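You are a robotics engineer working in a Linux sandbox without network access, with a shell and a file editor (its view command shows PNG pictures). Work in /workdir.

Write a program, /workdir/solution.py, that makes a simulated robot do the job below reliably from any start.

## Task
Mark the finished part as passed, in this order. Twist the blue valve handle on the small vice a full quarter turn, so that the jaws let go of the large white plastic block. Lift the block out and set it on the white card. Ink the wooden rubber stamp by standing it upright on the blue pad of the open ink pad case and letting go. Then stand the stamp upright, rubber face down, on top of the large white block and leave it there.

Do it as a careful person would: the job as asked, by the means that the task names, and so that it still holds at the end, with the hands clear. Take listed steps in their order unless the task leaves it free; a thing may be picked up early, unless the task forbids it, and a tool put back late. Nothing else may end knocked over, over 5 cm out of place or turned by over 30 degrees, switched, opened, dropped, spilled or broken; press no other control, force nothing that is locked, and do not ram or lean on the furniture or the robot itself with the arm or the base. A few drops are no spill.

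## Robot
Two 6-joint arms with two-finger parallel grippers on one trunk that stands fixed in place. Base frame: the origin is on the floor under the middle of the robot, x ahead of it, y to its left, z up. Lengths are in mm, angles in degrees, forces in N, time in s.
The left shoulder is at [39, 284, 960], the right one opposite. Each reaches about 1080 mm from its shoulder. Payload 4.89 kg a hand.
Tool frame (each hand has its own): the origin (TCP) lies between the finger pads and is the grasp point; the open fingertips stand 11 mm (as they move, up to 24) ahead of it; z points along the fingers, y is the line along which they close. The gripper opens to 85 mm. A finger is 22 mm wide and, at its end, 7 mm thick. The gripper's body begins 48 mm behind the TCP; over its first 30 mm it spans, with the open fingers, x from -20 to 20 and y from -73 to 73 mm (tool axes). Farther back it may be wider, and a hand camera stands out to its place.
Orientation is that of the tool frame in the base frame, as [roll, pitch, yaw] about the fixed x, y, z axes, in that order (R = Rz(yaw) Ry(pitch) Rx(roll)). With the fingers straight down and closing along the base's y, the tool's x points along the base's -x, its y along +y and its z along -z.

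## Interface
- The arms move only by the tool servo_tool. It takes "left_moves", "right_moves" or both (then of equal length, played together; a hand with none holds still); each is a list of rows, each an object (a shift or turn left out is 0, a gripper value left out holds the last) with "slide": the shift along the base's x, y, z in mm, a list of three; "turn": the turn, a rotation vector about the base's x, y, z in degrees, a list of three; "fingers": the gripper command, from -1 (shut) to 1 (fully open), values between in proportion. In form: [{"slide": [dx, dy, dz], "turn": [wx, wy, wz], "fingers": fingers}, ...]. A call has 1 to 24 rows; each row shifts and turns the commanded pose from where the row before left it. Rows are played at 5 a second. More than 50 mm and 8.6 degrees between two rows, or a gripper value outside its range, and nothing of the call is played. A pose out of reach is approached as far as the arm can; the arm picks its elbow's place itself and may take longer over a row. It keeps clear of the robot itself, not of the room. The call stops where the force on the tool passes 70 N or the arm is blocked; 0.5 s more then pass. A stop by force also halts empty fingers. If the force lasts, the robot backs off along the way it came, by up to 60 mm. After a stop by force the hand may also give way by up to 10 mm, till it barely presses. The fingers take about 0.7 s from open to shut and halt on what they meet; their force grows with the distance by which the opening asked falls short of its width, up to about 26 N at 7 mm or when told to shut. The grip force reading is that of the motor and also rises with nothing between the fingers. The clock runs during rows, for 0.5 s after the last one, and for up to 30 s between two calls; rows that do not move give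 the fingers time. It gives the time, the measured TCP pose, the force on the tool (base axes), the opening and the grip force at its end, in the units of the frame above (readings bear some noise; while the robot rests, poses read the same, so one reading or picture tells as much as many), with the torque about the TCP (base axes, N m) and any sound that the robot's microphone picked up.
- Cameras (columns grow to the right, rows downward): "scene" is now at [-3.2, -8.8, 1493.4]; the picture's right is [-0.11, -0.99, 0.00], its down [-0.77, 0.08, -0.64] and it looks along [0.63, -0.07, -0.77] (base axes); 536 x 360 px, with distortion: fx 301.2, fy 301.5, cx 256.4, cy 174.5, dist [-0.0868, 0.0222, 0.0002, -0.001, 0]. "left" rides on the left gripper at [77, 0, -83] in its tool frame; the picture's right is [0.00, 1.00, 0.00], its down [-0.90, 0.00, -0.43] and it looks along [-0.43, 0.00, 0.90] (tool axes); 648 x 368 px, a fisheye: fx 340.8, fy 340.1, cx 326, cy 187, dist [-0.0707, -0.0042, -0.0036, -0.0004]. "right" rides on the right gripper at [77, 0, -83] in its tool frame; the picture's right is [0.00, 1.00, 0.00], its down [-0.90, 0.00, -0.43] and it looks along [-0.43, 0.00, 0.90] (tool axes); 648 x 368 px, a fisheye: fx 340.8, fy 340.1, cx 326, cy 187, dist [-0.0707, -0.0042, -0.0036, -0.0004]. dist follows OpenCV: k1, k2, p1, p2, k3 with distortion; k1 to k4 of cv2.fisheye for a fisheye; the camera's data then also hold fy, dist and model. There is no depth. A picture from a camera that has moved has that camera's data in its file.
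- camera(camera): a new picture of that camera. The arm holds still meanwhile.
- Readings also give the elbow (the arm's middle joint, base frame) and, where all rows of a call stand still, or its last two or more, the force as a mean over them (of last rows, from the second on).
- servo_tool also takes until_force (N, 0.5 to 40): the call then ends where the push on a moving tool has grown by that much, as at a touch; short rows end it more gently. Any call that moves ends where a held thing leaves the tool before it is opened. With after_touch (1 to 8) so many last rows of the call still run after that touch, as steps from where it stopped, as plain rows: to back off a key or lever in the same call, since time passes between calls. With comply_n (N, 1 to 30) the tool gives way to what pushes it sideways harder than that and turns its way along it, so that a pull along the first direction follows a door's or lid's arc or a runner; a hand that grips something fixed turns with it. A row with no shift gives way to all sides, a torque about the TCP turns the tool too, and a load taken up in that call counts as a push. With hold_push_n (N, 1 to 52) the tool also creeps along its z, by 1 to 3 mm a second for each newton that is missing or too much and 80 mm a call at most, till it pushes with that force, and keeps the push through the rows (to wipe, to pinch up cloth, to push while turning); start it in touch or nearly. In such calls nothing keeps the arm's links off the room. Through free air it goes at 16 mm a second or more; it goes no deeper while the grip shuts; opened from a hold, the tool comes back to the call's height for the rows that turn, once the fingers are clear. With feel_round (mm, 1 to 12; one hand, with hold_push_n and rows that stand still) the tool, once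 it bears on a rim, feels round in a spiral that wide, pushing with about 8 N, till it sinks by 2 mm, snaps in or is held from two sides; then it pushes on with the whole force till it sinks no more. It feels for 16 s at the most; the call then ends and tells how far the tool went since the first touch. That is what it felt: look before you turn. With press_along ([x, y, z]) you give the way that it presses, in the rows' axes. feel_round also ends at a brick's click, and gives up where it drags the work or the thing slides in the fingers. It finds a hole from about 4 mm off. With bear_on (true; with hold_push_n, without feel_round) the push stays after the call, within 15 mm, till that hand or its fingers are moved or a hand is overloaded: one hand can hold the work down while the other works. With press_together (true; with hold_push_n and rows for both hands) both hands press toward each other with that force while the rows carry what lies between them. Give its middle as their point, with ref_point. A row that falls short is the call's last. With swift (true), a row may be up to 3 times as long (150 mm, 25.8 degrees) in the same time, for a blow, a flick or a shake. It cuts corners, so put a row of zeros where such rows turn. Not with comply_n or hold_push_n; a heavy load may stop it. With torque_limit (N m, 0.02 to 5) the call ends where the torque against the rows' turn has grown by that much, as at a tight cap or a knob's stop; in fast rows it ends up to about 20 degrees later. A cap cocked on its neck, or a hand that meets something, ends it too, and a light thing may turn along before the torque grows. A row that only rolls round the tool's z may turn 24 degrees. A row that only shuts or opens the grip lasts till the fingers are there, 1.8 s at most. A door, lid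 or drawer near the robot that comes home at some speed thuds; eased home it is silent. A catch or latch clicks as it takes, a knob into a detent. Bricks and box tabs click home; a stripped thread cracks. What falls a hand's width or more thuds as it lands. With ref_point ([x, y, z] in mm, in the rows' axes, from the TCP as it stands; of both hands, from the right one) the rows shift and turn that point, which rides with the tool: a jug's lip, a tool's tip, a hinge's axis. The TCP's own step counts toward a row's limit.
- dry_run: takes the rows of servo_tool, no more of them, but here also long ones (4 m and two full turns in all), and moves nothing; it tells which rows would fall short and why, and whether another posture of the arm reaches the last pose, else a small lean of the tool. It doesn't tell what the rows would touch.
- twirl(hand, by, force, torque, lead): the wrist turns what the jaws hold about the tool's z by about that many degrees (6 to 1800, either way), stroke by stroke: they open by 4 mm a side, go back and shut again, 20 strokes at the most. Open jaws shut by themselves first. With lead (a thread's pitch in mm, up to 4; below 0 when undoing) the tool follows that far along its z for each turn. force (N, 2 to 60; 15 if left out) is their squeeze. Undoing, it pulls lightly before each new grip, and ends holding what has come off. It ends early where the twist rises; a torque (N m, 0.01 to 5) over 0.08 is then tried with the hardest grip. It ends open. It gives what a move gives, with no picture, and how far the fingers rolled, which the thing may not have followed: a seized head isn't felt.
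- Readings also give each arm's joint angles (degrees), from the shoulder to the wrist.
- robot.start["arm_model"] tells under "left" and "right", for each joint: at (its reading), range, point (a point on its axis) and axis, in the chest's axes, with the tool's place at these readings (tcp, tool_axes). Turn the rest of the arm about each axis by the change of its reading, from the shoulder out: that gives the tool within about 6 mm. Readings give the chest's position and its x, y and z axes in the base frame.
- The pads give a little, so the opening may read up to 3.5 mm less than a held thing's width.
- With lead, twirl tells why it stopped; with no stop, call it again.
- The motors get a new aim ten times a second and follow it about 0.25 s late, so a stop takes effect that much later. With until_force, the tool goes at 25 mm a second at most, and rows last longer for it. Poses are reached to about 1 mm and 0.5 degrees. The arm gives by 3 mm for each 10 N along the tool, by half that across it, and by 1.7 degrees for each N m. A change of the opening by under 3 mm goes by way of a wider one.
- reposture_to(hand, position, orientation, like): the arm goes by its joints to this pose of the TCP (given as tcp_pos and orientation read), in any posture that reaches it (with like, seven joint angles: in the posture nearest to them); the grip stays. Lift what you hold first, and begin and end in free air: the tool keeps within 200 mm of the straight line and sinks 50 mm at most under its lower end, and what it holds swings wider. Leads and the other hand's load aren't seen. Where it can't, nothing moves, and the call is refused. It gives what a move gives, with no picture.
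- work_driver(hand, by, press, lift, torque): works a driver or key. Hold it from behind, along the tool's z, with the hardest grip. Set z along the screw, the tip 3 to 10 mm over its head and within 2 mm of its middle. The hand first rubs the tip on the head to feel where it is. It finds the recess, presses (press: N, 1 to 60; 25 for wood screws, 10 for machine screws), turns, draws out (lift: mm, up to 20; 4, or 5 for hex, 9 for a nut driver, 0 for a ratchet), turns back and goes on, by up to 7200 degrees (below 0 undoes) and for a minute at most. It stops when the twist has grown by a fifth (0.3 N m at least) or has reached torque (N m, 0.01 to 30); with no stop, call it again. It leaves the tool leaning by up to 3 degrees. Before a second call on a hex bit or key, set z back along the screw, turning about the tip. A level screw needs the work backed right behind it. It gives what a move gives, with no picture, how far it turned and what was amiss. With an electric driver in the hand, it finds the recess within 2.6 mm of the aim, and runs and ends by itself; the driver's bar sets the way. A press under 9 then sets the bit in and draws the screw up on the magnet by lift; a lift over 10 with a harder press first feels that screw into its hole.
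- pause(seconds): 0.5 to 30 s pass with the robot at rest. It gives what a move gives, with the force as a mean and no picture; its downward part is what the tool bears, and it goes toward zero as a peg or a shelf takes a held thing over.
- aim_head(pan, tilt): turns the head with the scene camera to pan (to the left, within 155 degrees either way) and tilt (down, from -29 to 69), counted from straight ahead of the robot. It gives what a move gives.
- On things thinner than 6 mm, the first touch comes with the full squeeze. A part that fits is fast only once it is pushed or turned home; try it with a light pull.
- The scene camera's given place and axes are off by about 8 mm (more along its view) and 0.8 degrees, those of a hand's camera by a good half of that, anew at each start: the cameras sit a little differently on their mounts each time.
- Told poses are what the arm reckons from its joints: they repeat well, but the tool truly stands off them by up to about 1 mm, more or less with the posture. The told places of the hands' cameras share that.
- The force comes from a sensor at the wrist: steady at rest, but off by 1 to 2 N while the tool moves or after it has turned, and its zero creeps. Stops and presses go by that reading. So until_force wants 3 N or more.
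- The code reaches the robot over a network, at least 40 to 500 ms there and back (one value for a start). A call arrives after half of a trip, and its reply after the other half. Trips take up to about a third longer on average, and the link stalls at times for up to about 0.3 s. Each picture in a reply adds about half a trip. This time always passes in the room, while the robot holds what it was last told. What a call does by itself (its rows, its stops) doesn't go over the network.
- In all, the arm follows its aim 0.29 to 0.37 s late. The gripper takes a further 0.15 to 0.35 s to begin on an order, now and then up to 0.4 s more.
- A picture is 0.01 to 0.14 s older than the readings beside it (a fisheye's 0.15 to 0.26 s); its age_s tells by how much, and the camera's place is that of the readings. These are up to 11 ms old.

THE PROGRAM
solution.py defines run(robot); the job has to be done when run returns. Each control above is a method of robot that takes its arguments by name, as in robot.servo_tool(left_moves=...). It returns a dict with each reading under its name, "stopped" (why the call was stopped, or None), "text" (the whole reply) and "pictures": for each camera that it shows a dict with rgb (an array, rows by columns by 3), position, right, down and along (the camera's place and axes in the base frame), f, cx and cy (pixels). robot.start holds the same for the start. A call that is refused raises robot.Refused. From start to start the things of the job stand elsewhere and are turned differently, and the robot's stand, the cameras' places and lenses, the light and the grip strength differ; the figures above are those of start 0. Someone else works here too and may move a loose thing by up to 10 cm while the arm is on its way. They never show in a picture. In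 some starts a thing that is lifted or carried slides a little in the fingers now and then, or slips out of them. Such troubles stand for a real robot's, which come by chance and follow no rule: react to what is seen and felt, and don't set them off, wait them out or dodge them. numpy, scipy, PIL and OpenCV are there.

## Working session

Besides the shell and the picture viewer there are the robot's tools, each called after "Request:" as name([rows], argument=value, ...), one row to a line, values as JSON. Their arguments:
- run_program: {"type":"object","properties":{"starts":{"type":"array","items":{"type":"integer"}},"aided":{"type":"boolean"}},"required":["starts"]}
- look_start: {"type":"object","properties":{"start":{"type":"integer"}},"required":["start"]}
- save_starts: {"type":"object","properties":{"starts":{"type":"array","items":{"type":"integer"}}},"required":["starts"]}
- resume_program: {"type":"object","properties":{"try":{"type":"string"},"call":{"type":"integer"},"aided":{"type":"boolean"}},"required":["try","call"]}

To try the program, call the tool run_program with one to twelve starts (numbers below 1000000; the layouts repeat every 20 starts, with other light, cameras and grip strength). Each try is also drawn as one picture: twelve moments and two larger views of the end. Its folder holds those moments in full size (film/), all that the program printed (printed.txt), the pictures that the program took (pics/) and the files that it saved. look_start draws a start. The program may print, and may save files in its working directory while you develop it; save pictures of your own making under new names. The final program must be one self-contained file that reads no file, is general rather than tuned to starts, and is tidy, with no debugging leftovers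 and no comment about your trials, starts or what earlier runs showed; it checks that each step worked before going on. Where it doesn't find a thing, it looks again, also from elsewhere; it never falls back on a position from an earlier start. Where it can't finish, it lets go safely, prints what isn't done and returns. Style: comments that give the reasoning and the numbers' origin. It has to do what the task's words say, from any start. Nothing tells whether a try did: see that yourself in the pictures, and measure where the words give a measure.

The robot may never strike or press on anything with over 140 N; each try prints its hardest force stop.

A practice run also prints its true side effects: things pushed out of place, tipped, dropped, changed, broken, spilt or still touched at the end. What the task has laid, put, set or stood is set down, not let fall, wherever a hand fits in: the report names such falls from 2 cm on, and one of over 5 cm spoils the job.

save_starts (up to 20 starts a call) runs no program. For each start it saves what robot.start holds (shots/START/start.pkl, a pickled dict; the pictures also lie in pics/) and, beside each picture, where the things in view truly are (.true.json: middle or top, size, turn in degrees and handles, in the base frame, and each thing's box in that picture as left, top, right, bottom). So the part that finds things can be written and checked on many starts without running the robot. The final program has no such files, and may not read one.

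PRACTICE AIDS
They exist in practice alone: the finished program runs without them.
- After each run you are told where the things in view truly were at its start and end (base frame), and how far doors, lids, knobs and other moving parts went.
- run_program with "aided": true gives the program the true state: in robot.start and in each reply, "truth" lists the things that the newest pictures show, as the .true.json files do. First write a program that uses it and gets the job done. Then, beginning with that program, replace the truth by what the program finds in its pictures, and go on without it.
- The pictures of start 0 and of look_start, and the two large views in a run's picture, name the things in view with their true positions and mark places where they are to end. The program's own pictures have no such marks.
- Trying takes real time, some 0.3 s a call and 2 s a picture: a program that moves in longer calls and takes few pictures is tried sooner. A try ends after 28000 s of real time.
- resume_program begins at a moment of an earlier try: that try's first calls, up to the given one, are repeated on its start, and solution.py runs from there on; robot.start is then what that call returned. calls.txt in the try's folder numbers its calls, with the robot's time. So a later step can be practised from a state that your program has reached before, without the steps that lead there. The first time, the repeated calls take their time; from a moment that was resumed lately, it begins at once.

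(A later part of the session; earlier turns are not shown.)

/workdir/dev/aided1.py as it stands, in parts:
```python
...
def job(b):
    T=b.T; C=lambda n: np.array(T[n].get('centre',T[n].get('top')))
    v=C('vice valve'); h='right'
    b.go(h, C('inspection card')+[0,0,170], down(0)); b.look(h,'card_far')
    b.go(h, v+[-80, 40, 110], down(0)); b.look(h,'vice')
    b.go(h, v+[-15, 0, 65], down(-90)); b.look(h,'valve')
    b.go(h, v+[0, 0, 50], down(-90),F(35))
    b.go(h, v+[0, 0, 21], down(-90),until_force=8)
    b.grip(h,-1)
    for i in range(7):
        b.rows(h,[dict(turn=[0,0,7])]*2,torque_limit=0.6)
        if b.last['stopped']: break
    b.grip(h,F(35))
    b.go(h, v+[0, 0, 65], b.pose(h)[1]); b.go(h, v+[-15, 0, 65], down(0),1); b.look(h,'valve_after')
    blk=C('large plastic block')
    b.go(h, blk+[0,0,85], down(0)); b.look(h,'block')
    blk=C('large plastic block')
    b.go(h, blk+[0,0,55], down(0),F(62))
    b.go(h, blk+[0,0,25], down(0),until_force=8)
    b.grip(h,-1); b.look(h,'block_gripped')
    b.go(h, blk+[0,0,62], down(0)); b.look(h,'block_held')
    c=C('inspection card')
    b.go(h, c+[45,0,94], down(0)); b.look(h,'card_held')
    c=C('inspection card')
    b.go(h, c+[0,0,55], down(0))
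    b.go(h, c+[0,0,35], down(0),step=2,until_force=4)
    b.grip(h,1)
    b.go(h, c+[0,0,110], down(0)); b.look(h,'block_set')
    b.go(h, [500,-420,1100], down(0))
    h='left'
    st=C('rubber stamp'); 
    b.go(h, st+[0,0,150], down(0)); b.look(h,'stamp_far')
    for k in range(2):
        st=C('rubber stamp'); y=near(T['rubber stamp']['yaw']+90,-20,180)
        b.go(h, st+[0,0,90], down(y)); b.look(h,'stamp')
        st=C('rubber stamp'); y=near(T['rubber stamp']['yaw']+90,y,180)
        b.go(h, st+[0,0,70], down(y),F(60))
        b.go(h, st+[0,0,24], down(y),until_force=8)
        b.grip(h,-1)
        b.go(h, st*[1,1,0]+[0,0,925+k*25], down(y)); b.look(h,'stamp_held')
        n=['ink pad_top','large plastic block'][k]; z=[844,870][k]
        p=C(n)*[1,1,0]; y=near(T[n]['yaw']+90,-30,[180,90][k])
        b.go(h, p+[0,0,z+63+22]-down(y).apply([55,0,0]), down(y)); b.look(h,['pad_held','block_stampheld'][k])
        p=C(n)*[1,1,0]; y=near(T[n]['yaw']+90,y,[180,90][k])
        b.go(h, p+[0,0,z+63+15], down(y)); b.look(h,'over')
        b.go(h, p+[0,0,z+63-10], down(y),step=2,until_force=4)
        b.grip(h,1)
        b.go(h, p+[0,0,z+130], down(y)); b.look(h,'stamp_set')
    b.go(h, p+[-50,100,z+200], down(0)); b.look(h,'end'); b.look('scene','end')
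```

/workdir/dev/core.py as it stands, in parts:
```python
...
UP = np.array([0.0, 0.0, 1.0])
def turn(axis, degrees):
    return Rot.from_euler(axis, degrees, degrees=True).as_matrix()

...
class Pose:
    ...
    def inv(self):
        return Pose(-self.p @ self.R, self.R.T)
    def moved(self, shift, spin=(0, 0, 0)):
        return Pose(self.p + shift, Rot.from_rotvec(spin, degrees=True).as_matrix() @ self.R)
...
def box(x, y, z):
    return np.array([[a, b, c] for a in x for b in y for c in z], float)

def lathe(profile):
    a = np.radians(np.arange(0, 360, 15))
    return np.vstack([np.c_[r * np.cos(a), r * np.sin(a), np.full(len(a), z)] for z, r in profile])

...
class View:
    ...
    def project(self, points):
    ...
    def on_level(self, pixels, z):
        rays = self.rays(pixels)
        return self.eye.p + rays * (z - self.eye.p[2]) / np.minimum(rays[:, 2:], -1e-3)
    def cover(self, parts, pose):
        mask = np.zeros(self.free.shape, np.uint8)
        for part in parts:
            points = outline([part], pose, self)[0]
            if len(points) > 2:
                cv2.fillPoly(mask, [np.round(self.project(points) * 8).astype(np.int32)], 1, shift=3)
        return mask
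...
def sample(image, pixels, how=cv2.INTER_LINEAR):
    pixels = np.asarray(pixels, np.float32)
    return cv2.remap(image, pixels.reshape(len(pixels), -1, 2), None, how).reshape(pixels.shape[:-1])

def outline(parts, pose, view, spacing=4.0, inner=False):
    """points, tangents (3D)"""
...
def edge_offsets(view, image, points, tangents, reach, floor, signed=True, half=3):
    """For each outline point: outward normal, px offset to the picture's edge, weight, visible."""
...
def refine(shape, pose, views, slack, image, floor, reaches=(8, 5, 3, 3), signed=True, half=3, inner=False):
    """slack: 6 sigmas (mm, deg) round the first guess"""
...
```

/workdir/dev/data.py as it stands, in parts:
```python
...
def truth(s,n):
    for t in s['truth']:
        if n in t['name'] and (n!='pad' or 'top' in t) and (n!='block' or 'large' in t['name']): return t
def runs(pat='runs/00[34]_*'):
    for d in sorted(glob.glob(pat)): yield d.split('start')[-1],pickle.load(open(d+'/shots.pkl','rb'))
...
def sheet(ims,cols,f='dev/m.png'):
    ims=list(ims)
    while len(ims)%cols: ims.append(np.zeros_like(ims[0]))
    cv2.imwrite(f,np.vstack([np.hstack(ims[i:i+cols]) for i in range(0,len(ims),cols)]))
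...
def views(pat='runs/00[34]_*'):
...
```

View /workdir/dev/m.png

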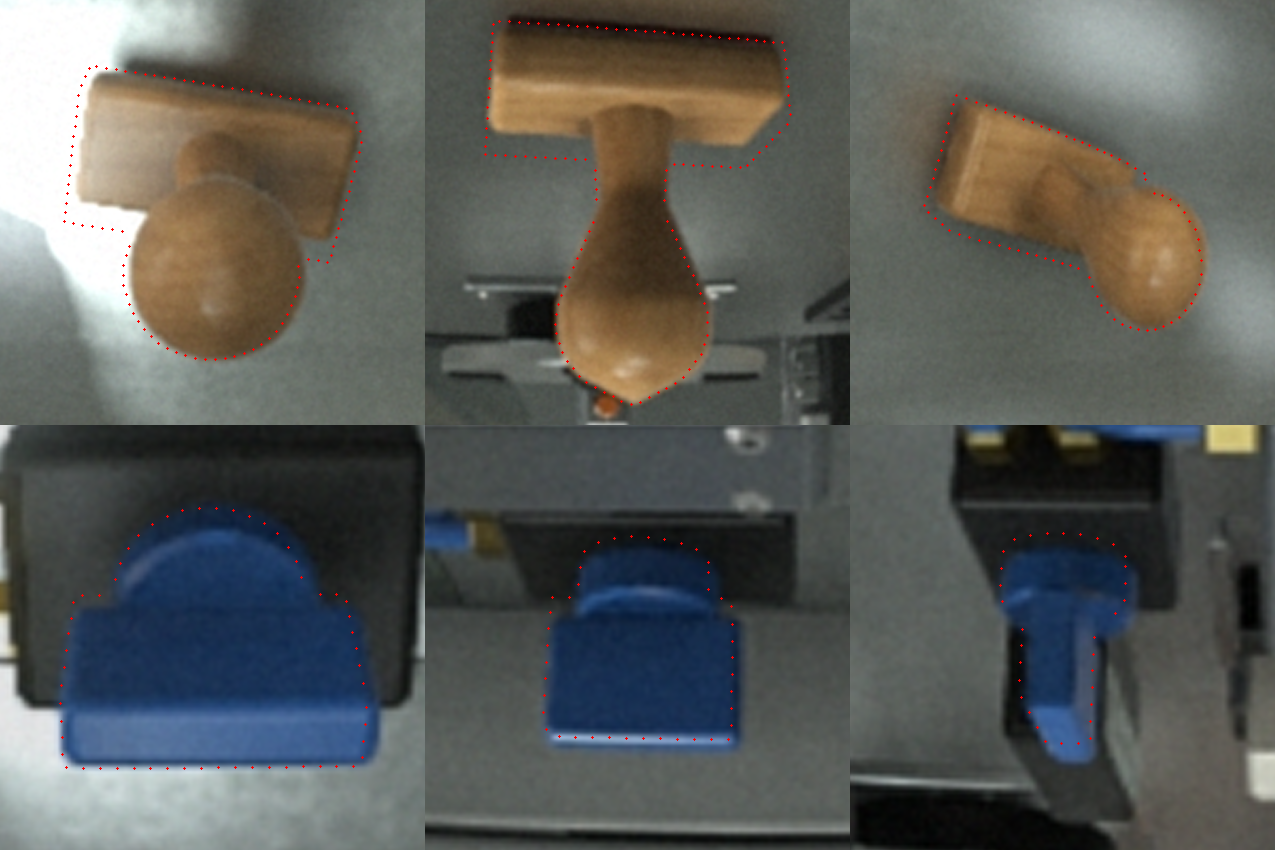

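```bash
cd /workdir && cat > dev/t4.py <<'EOF'
from data import *
from scipy.optimize import least_squares
ALL=[s for n,S in views() for s in S if s['cam']!='scene']
def rbox(a,b,z0,z1,c):
    return np.vstack([box((-a,a),(c-b,b-c),(z0+c,z1-c)),box((c-a,a-c),(-b,b),(z0+c,z1-c)),box((c-a,a-c),(c-b,b-c),(z0,z1))])
def stamp(d): return [rbox(d[0],d[1],3,19,1.3),lathe([(19,8.5),(38,7)]),lathe([(38,7),(54,13.8+d[2]),(59,15.4+d[2]),(63,15.6+d[2]),(68,14+d[2]),(73,9.5),(78,1)])]
def valve(d): return [rbox(d[0],d[1],8.5,30,.8),lathe([(1,d[2]),(9,d[2])])]
for mk,d,tags,n,sg in ((stamp,[30,13.5,0],('stamp','stamp_set','stamp_far'),'stamp',1),(valve,[15,3.6,11],('vice','valve_after'),'valve',-1)):
    SS=[s for s in ALL if s['tag'] in tags and truth(s,n) and truth(s,n).get('tilt',0)<3]
    def ev(d):
        sup=[];err=[]
        for s in SS:
            t=truth(s,n); po=Pose(np.array(t['centre'])-[0,0,39 if sg>0 else 15],turn('z',t.get('yaw',-t.get('now',0))))
            p,su,se=refine(mk(d),po,[s['v']],[5,5,0,0,0,10],lambda v:sg*v.warm,2,(6,4,3))
            P,T=outline(mk(d),p,s['v']); at,o,off,w,vis=edge_offsets(s['v'],sg*s['v'].warm,P,T,3,2)
            sup.append(np.mean(np.minimum(np.where(w>0,abs(off),2),2)[vis])); err.append([*(p.p-po.p)[:2],(p.yaw-po.yaw+180)%360-180,su])
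        return np.mean(sup),np.array(err)
    d=np.array(d,float); best=ev(d)[0]
    for st in (.5,.5,.25):
        for i in range(3):
            for sgn in (-1,1):
                e=d.copy(); e[i]+=sgn*st; c=ev(e)[0]
                if c<best: best,d=c,e
    err=ev(d)[1]; print(n,d,best,err.mean(0),err.std(0),err[:,3].min())
# colour statistics
for n,shape,dz,sg in (('stamp',stamp([29,12,-1]),39,1),('valve',valve([14,3,10]),15,-1),('pad',[box((-47,47),(-28,28),(0,))],0,-1)):
    Q=[]
    for s in ALL:
        t=truth(s,n)
        if not t or s['tag'] not in ('stamp','stamp_far','vice','valve','valve_after','card_far','block_set'): continue
        if n=='pad' and s['tag']=='stamp': continue
        v=s['v']; m=(v.cover(shape,Pose(np.array(t.get('top',t.get('centre')))-[0,0,dz],turn('z',t.get('yaw',-t.get('now',0)))))*v.free)>0
        if m.sum()>300:
            r,g,b=v.rgb[m].T
            Q.append([*np.percentile(sg*(r-b)/(r+b+20),[10,50]),np.median((g-np.minimum(r,b))/(abs(r-b)+1))])
    print(n,len(Q),np.percentile(Q,[0,5,50,100],axis=0).T.round(2).tolist())
EOF
time python3 dev/t4.py
```

```text
stamp [30.5 13.   0. ] 0.6531586701550585 [ 0.4  -0.05 -0.14  0.85] [1.02 1.02 0.92 0.1 ] 0.525
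valve [15.5   3.85 12.  ] 0.34669573216637833 [ 0.7  -0.57  0.14  0.98] [1.36 0.9  0.53 0.03] 0.9111111111111111
stamp 52 [[-0.01, 0.05, 0.19, 0.29], [0.19, 0.21, 0.29, 0.33], [0.39, 0.42, 0.45, 0.48]]
valve 44 [[0.19, 0.22, 0.3, 0.42], [0.29, 0.33, 0.41, 0.49], [0.33, 0.34, 0.36, 0.38]]
pad 44 [[-0.02, 0.02, 0.3, 0.38], [0.01, 0.04, 0.33, 0.41], [0.11, 0.16, 0.27, 0.3]]
real	0m15.823s
user	0m17.051s
sys	0m1.788s
```

```bash
cd /workdir && cat >> dev/core.py <<'EOF'

from collections import namedtuple
BENCH = 830.0
PAD_TOP = BENCH + 14
VALVE_FOOT = BENCH + 36
VICE_BED = BENCH + 12
BLOCK = 40.0
VALVE = [box((-15.2, 15.2), (-3.6, 3.6), (9, 30)), lathe([(1, 11.7), (9, 11.7)])]
PAD = [box((-50, 50), (-31, 31), (0,))]
CARD = [box((-63.5, 63.5), (-38, 38), (0,))]
STAMP = [np.vstack([box((-30.3, 30.3), (-13, 13), (4.3, 17.7)), box((-29.2, 29.2), (-11.7, 11.7), (3, 19))]),
         lathe([(19, 8.5), (38, 7)]),
         lathe([(38, 7), (54, 13.8), (59, 15.4), (63, 15.6), (68, 14), (73, 9.5), (78, 1)])]
Sight = namedtuple("Sight", "pose score")

def blue_mask(view):
    r, g, b = view.rgb.transpose(2, 0, 1)
    return (b - r > 0.14 * (r + b + 20)) & (g - r < 0.55 * (b - r))

def wood_mask(view):
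    r, g, b = view.rgb.transpose(2, 0, 1)
    return (r - b > 0.14 * (r + b + 20)) & (abs(g - b - 0.45 * (r - b)) < 0.17 * (r - b) + 1)

def blobs(view, mask, z, least, most, thin=3):
    mask = cv2.morphologyEx(mask * view.free, cv2.MORPH_OPEN, cv2.getStructuringElement(cv2.MORPH_ELLIPSE, (thin, thin)))
    count, labels, stats, middles = cv2.connectedComponentsWithStats(mask)
    for i in range(1, count):
        if stats[i, cv2.CC_STAT_AREA] < 15:
            continue
        place, right, below = view.on_level(middles[i] + [[0, 0], [1, 0], [0, 1]], z)
        area = stats[i, cv2.CC_STAT_AREA] * np.linalg.norm(np.cross(right - place, below - place))
        if least < area < most and in_workspace(place):
            yield (labels == i).astype(np.uint8), middles[i]

def in_workspace(p):
    return (p[..., 0] > 330) & (p[..., 0] < 1050) & (p[..., 1] > -450) & (p[..., 1] < 750)

def overlap(view, shape, pose, blob):
    cover = view.cover(shape, pose) & view.free
    return cv2.countNonZero(cover & blob) / max(cv2.countNonZero(cover | blob), 1)

def centred(view, shape, R, z, middle):
    """pose with origin at height z whose picture has its middle at the pixel"""
    offset = R @ np.vstack(shape).mean(0)
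    level = z + offset[2]
    goal = view.on_level(middle, level)[0]
    pose = Pose(goal - offset, R)
    m = cv2.moments(view.cover(shape, pose) & view.free, True)
    if m["m00"]:
        pose = pose.moved(goal - view.on_level([m["m10"] / m["m00"], m["m01"] / m["m00"]], level)[0])
    return pose

def fit_blob(view, shape, blob, middle, stances, slack, sign, tries=3):
    guesses = [centred(view, shape, R, z, middle) for R, z in stances]
    guesses.sort(key=lambda g: -overlap(view, shape, g, blob))
    size = np.sqrt(cv2.countNonZero(blob))
    reaches = [max(2, int(size * k)) for k in (0.12, 0.08, 0.05, 0.04)]
    for guess in guesses[:tries]:
        pose, support, seen = refine(shape, guess, [view], slack, lambda v: sign * v.warm, 1.5, reaches)
        yield Sight(pose, (support + overlap(view, shape, pose, blob)) / 2 * min(1, seen + 0.4))

def best(sights):
    return max(sights, key=lambda s: s.score, default=Sight(None, 0.0))

FLAT = (10, 10, 0, 0, 0, 15)

def find_valve(view):
    stances = [(turn("z", a), VALVE_FOOT) for a in range(0, 180, 20)]
    hose = int(6.5 * view.K[0, 0] / (view.eye.p[2] - VALVE_FOOT)) | 1
    return best(s for blob, middle in blobs(view, blue_mask(view), VALVE_FOOT + 15, 300, 2500, hose)
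                for s in fit_blob(view, VALVE, blob, middle, stances, FLAT, -1))

def find_pad(view):
    stances = [(turn("z", a), PAD_TOP) for a in range(0, 180, 12)]
    return best(s for blob, middle in blobs(view, blue_mask(view), PAD_TOP, 2000, 9000)
                for s in fit_blob(view, PAD, blob, middle, stances, FLAT, -1))

def find_stamp(view):
    standing = [(turn("z", a), z) for a in range(0, 180, 20) for z in (BENCH, PAD_TOP, BENCH + BLOCK)]
    lying = [(turn("z", a) @ R, BENCH + z) for a in range(0, 360, 20) for R, z in ((turn("x", 88), 13), (turn("y", 108), 35))]
    sights = []
    for blob, middle in blobs(view, wood_mask(view), BENCH + 30, 700, 8000):
        up = best(fit_blob(view, STAMP, blob, middle, standing, FLAT, 1, 5))
        down = best(fit_blob(view, STAMP, blob, middle, lying, (10, 10, 3, 5, 5, 15), 1))
        sights.append(max(up, down._replace(score=down.score - 0.03), key=lambda s: s.score))
    return best(sights)

def rectangles(view, z, size, around, radius, grain, count):
    n = int(radius / grain)
    grid = box(np.arange(-n, n + 1), np.arange(-n, n + 1), (0,)) * grain + [around[0], around[1], z]
    pixels = view.project(grid).reshape(2 * n + 1, -1, 2).transpose(1, 0, 2)
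    level = cv2.GaussianBlur(sample(view.grey, pixels), (0, 0), 0.7)
    free = cv2.erode(sample(view.free, pixels, cv2.INTER_NEAREST), np.ones((5, 5))).astype(np.float32)
    a, b = (int(round(s / 2 / grain)) for s in size)
    found = []
    for yaw in range(0, 90 if a == b else 180, 5):
        M = cv2.getRotationMatrix2D((n, n), yaw, 1)
        grey, seen = (cv2.warpAffine(m, M, m.shape) for m in (level, free))
        score = 0
        for image, known, half, length, back in ((grey, seen, a, b, lambda m: m), (grey.T, seen.T, b, a, np.transpose)):
            slope = abs(cv2.blur(np.gradient(image, axis=1), (1, 9)))
            ridge = np.maximum(slope - np.minimum(np.roll(slope, 3, 1), np.roll(slope, -3, 1)), 0) * (slope >= cv2.dilate(slope, np.ones((1, 3))))
            edge = cv2.dilate(ridge / (ridge + 1.5), np.ones((1, 3)))
            side = cv2.blur(edge * known + 0.3 * (1 - known), (1, 2 * length - 1))
            clutter = cv2.blur(edge * known + 0.3 * (1 - known), (2 * half - 7, 2 * length - 7))
            score = score + back((np.roll(side, half, 1) + np.roll(side, -half, 1)) / 4 - clutter / 4)
        bright = cv2.blur(np.clip((grey - 100) / 80, 0, 1) * seen + 0.4 * (1 - seen), (2 * a - 3, 2 * b - 3))
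        score = score + 0.4 * bright
        rows, cols = np.nonzero((score == cv2.dilate(score, np.ones((9, 9)))) & (score > 0.4))
        places = Pose([around[0], around[1], z], turn("z", yaw))(np.c_[cols - n, rows - n, 0 * rows] * grain)
        found += [(s, Pose(p, turn("z", yaw))) for s, p in zip(score[rows, cols], places) if in_workspace(p)]
    found.sort(key=lambda f: -f[0])
    poses = []
    for _, pose in found:
        if all(np.linalg.norm(pose.p - other.p) > 4 * grain for other in poses):
            poses.append(pose)
            if len(poses) == count:
                break
    return poses

def plainness(view, pose, half):
    """1 for an evenly bright, colourless patch"""
    pixels = view.project(pose(box(np.linspace(-half[0], half[0], 15), np.linspace(-half[1], half[1], 15), (half[2],))))
    pixels = pixels[sample(view.free, pixels, cv2.INTER_NEAREST) > 0]
    if len(pixels) < 40:
        return 0.0, 0, 0, 0
    low, mid, high = np.percentile(sample(view.grey, pixels), [20, 50, 90])
    return np.clip((mid - 70) / 60, 0, 1) * np.clip(1.6 - 3 * (high - low) / mid, 0, 1), mid, (high-low)/mid, np.median(sample(view.warm,pixels))/mid

def find_card(view, around=(650, -50), radius=420):
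    sights = []
    for guess in rectangles(view, BENCH, (127, 76), around, radius, 2.0, 6):
        pose, support, seen = refine(CARD, guess, [view], FLAT, lambda v: v.grey, 1.5, (5, 3, 2), signed=False)
        sights.append(Sight(pose, support * min(1, seen + 0.3) * plainness(view, pose, (58, 33, 0))[0]))
    return best(sights)

def cube_faces(pose, view):
    h = BLOCK / 2 - 0.4
    corners = box((-h, h), (-h, h), (-h, h))
    eye = pose.inv()(view.eye.p)
    return [corners[corners[:, i] * eye[i] > 0] for i in range(3) if abs(eye[i]) - h > 0.08 * np.linalg.norm(eye)]

def find_block(view, around, radius=130, levels=(BENCH, VICE_BED)):
    sights = []
    for z in levels:
        for guess in rectangles(view, z + BLOCK, (BLOCK - 1, BLOCK - 1), around, radius, 1.0, 5):
            pose, support, seen = refine(cube_faces, guess.moved(-UP * BLOCK / 2), [view], FLAT, lambda v: v.grey, 0.8, (4, 3, 2), signed=False, half=6, inner=True)
            sights.append(Sight(pose, support * min(1, seen + 0.3) * plainness(view, pose, (17, 17, 20))[0]))
    return best(sights)
EOF
sed -i 's/    return np.array(\[\[a, b, c\] for a in x for b in y for c in z\], float)/    return np.stack(np.meshgrid(x, y, z, indexing="ij"), -1).reshape(-1, 3).astype(float)/' dev/core.py
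cat > dev/t5.py <<'EOF'
from data import *
import sys,time,collections
what=sys.argv[1]
ALL=[s for n,S in views() for s in S]
cfg=dict(valve=(find_valve,15,180,('vice','valve','valve_after')),pad=(find_pad,0,180,('pad_held','card_far','stamp_far')),
 stamp=(find_stamp,39,180,('stamp_far','stamp','stamp_set','end')),card=(find_card,0,180,('card_far','card_held','block_set')),
 block=(find_block,0,90,('vice','valve_after','block','block_set','block_stampheld')))[what]
f,dz,per,tags=cfg; R=collections.defaultdict(list); t0=time.time();n=0
for s in ALL:
    t=truth(s,what)
    if s['tag'] not in tags or not t: continue
    c=np.array(t.get('top',t.get('centre')))-[0,0,dz]; n+=1
    r=f(s['v'],c+[20,-13,0]) if what=='block' else f(s['v'])
    if r.pose is None: R[s['tag']].append(f"{s['run']}:none"); continue
    e=np.linalg.norm(r.pose.p-c); a=(r.pose.yaw-t.get('yaw',-t.get('now',0))+per/2)%per-per/2
    R[s['tag']].append(f"{r.score:.2f}"+(f"({s['run']}:{e:.0f}mm,{a:.0f})" if e>3 or abs(a)>4 else ''))
for k,v in R.items(): print(what,k,' '.join(v))
print('s/call',(time.time()-t0)/n)
EOF
for w in valve pad stamp; do python3 dev/t5.py $w; done > dev/o1 2>&1 & for w in card block; do python3 dev/t5.py $w; done; wait; cat dev/o1
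```

```text
card card_far 0.85 0.64 0.72 0.88(10:4mm,-0) 0.81 0.98 0.58(13:68mm,-61) 0.99 0.79 0.67 0.98 0.71 0.90
card card_held 0.93 0.63 0.67 0.85 0.59(11:341mm,-82) 0.75(12:14mm,1) 0.80 0.87 0.90 0.79(5:261mm,-21) 0.61(6:336mm,63) 0.79(7:19mm,0) 0.90
card block_set 0.80 0.50(0:231mm,-8) 0.75 0.92 0.91 0.85(12:269mm,85) 0.92 0.80 0.77 0.73(5:224mm,69) 0.94 0.78 0.94
s/call 0.4884668680337759
block vice 0.79 0.87 0.85 0.86(10:3mm,0) 0.76 0.82 0.84 0.94 0.86 0.92 0.85 0.87 0.91
block valve_after 0.85 0.77 0.90 0.93 0.94 0.93 0.93 0.91 0.91 0.90 0.92 0.87 0.95
block block 0.91 0.91 0.98 0.98 0.98 0.99 0.97 0.92 0.98 0.88 0.98 0.94 0.98
block block_set 0.93 0.87 0.90 0.93 0.99 0.94 0.95 0.91 0.81 0.79 0.66(6:172mm,7) 0.88(7:13mm,-0) 0.91
block block_stampheld 0.96 0.94 0.96 0.73(10:33mm,-22) 0.89 0.90 0.85 0.87 0.85 0.84 0.71(6:89mm,5) 0.83 0.82
s/call 0.2329182037940392
valve vice 0.96(8:3mm,-1) 0.97 0.98 0.97 0.96 0.96 0.97(13:4mm,0) 0.96 0.97(4:3mm,0) 0.97 0.95 0.97 0.95
valve valve 0.90 0.93 0.95 0.93 0.93 0.86 0.83 0.92 0.93 0.94 0.93 0.94 0.92
valve valve_after 0.96 0.93 0.94 0.96 0.96 0.94 0.95 0.96 0.95 0.96 0.93 0.93 0.96
s/call 0.046158368770892806
pad card_far 0.98 0.97(0:4mm,0) 0.98(1:5mm,0) 0.98(10:4mm,0) 11:none 0.98 0.94(13:4mm,-0) 3:none 0.98 5:none 0.98 0.98 0.98(9:4mm,-1)
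pad stamp_far 0.74(8:4mm,-0) 0.98 0.97(1:4mm,-0) 0.93 0.97(11:4mm,-0) 12:none 0.98 0.98 0.98 0.95 0.96 0.97 0.60(9:16mm,1)
pad pad_held 0.80 0.89 0.90 0.89 0.89 0.97 0.89 0.95 0.99 0.88 0.89 0.81 0.73
s/call 0.03614165232731746
stamp stamp_far 0.82 0.95 0.92 0.93 0.91 0.89 0.89 0.98 0.88 0.86 0.97 0.98 0.97
stamp stamp 0.98 0.57(8:4mm,-0) 0.83 0.53(0:670mm,13) 0.98 0.46(1:38mm,-20) 0.94 0.55(10:14mm,0) 0.79 0.52(11:6mm,-1) 0.87 0.41(12:14mm,-9) 0.84 0.38(13:14mm,0) 0.95 0.59(3:14mm,0) 0.98 0.46(4:39mm,25) 0.79(5:1mm,6) 0.58(5:218mm,-81) 0.91 0.51(6:14mm,2) 0.98 0.49(7:7mm,0) 0.95 0.54(9:655mm,66)
stamp stamp_set 0.49(8:5mm,-0) 0.55(8:42mm,0) 0.48(0:632mm,50) 0.55(0:43mm,0) 0.45(1:38mm,-21) 0.55(1:43mm,-0) 0.49(10:6mm,0) 0.57(10:415mm,90) 0.48(11:6mm,-1) 0.58(11:33mm,21) 0.39(12:39mm,9) 0.49(12:43mm,0) 0.34(13:9mm,8) 0.36(13:43mm,-3) 0.58(3:14mm,0) 0.53(3:42mm,0) 0.46(4:10mm,-0) 0.47(4:36mm,22) 0.45(5:38mm,2) 0.55(5:42mm,0) 0.47(6:41mm,-6) 0.38(6:411mm,40) 0.49(7:7mm,0) 0.43(7:35mm,18) 0.43(9:675mm,-50) 0.39(9:36mm,20)
stamp end 0.74(8:31mm,-1) 0.83(8:75mm,9) 0.51(0:129mm,72) 0.84(0:81mm,6) 0.51(1:132mm,66) 0.88(1:64mm,5) 0.59(10:128mm,65) 0.84(10:34mm,-2) 0.60(11:30mm,-0) 0.91(11:53mm,1) 0.68(12:29mm,-3) 0.88(12:59mm,8) 0.55(13:46mm,-1) 0.82(13:60mm,8) 0.65(3:30mm,-0) 0.85(3:52mm,-12) 0.57(4:128mm,72) 0.79(4:62mm,-9) 0.57(5:306mm,-11) 0.84(5:53mm,-3) 6:none 0.59(6:70mm,54) 0.58(7:120mm,-88) 0.84(7:56mm,7) 0.65(9:30mm,0) 0.79(9:49mm,9)
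s/call 0.3183784877860939
```

```bash
cd /workdir && cat > dev/show.py <<'EOF'
from data import *
import sys
want=[a.split(':') for a in sys.argv[1:]]
ims=[]
A={n:S for n,S in runs()}
for w in want:
    s=[s for s in A[w[0]] if s['tag']==w[1]][int(w[2]) if len(w)>2 else 0]
    im=cv2.resize(np.ascontiguousarray(s['pic']['rgb'][...,::-1]),(486,276),interpolation=cv2.INTER_AREA); cv2.putText(im,':'.join(w),(5,15),0,.5,(0,0,255)); ims.append(im)
sheet(ims,3)
EOF
python3 dev/show.py 13:card_far 11:card_held 12:card_held 5:card_held 7:card_held 0:block_set 12:block_set 7:block_set 10:block_stampheld 0:card_far 5:card_far 13:stamp_set:1
```

```text
(no output)
```

View /workdir/dev/m.png

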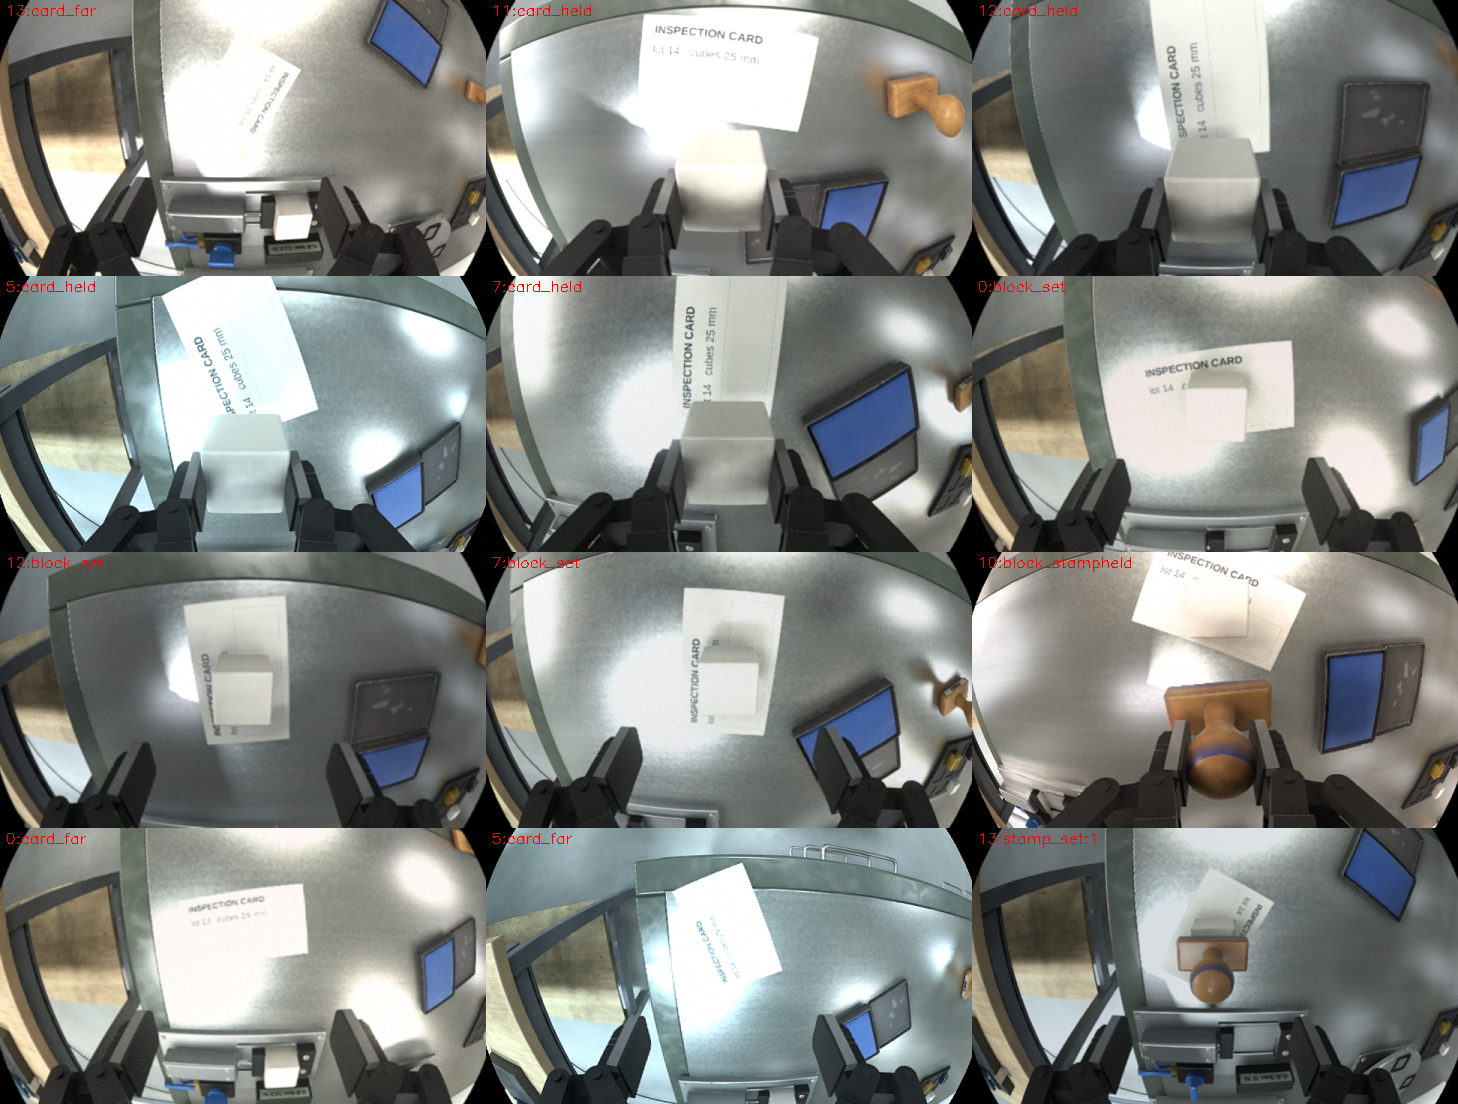

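```bash
cd /workdir && cat > dev/t6.py <<'EOF'
from data import *
acc=[]
for n,S in views():
    s=[s for s in S if s['tag']=='card_far'][0]; t=truth(s,'card'); v=s['v']
    po=refine(CARD,Pose(t['centre'],turn('z',t['yaw'])),[v],(2,2,0,0,0,1),lambda v:v.grey,4,(4,3),signed=False)[0]
    X,Y=np.meshgrid(np.arange(-64,65.),np.arange(-38,39.))
    g=sample(v.grey,v.project(po(np.c_[X.ravel(),Y.ravel(),0*X.ravel()])).reshape(*X.shape,2)); acc.append(1-g/np.median(g))
a=np.mean(acc,0)
print('rows',[(y-38,int(100*a[y,20:100].mean())) for y in range(77) if a[y,20:100].mean()>.02])
y=a[4:-4,20:100].mean(1).argmax()+4
xs=np.nonzero(a[y-2:y+3,4:-4].mean(0)>.06)[0]+4-64; print(y-38,xs.min(),xs.max())
print([round(float(g[y-2:y+3,xs.min()+64:xs.max()+64].mean()),2) for g in acc])
EOF
python3 dev/t6.py
```

```text
rows [(-38, 6), (9, 4), (10, 7), (11, 8), (12, 8), (13, 6), (14, 3), (23, 2), (24, 10), (25, 16), (26, 18), (27, 18), (28, 18), (29, 15), (30, 7), (37, 2), (38, 10)]
28 -54 23
[0.21, 0.16, 0.2, 0.15, 0.19, 0.25, 0.13, 0.21, 0.2, 0.12, 0.22, 0.18, 0.21]
```

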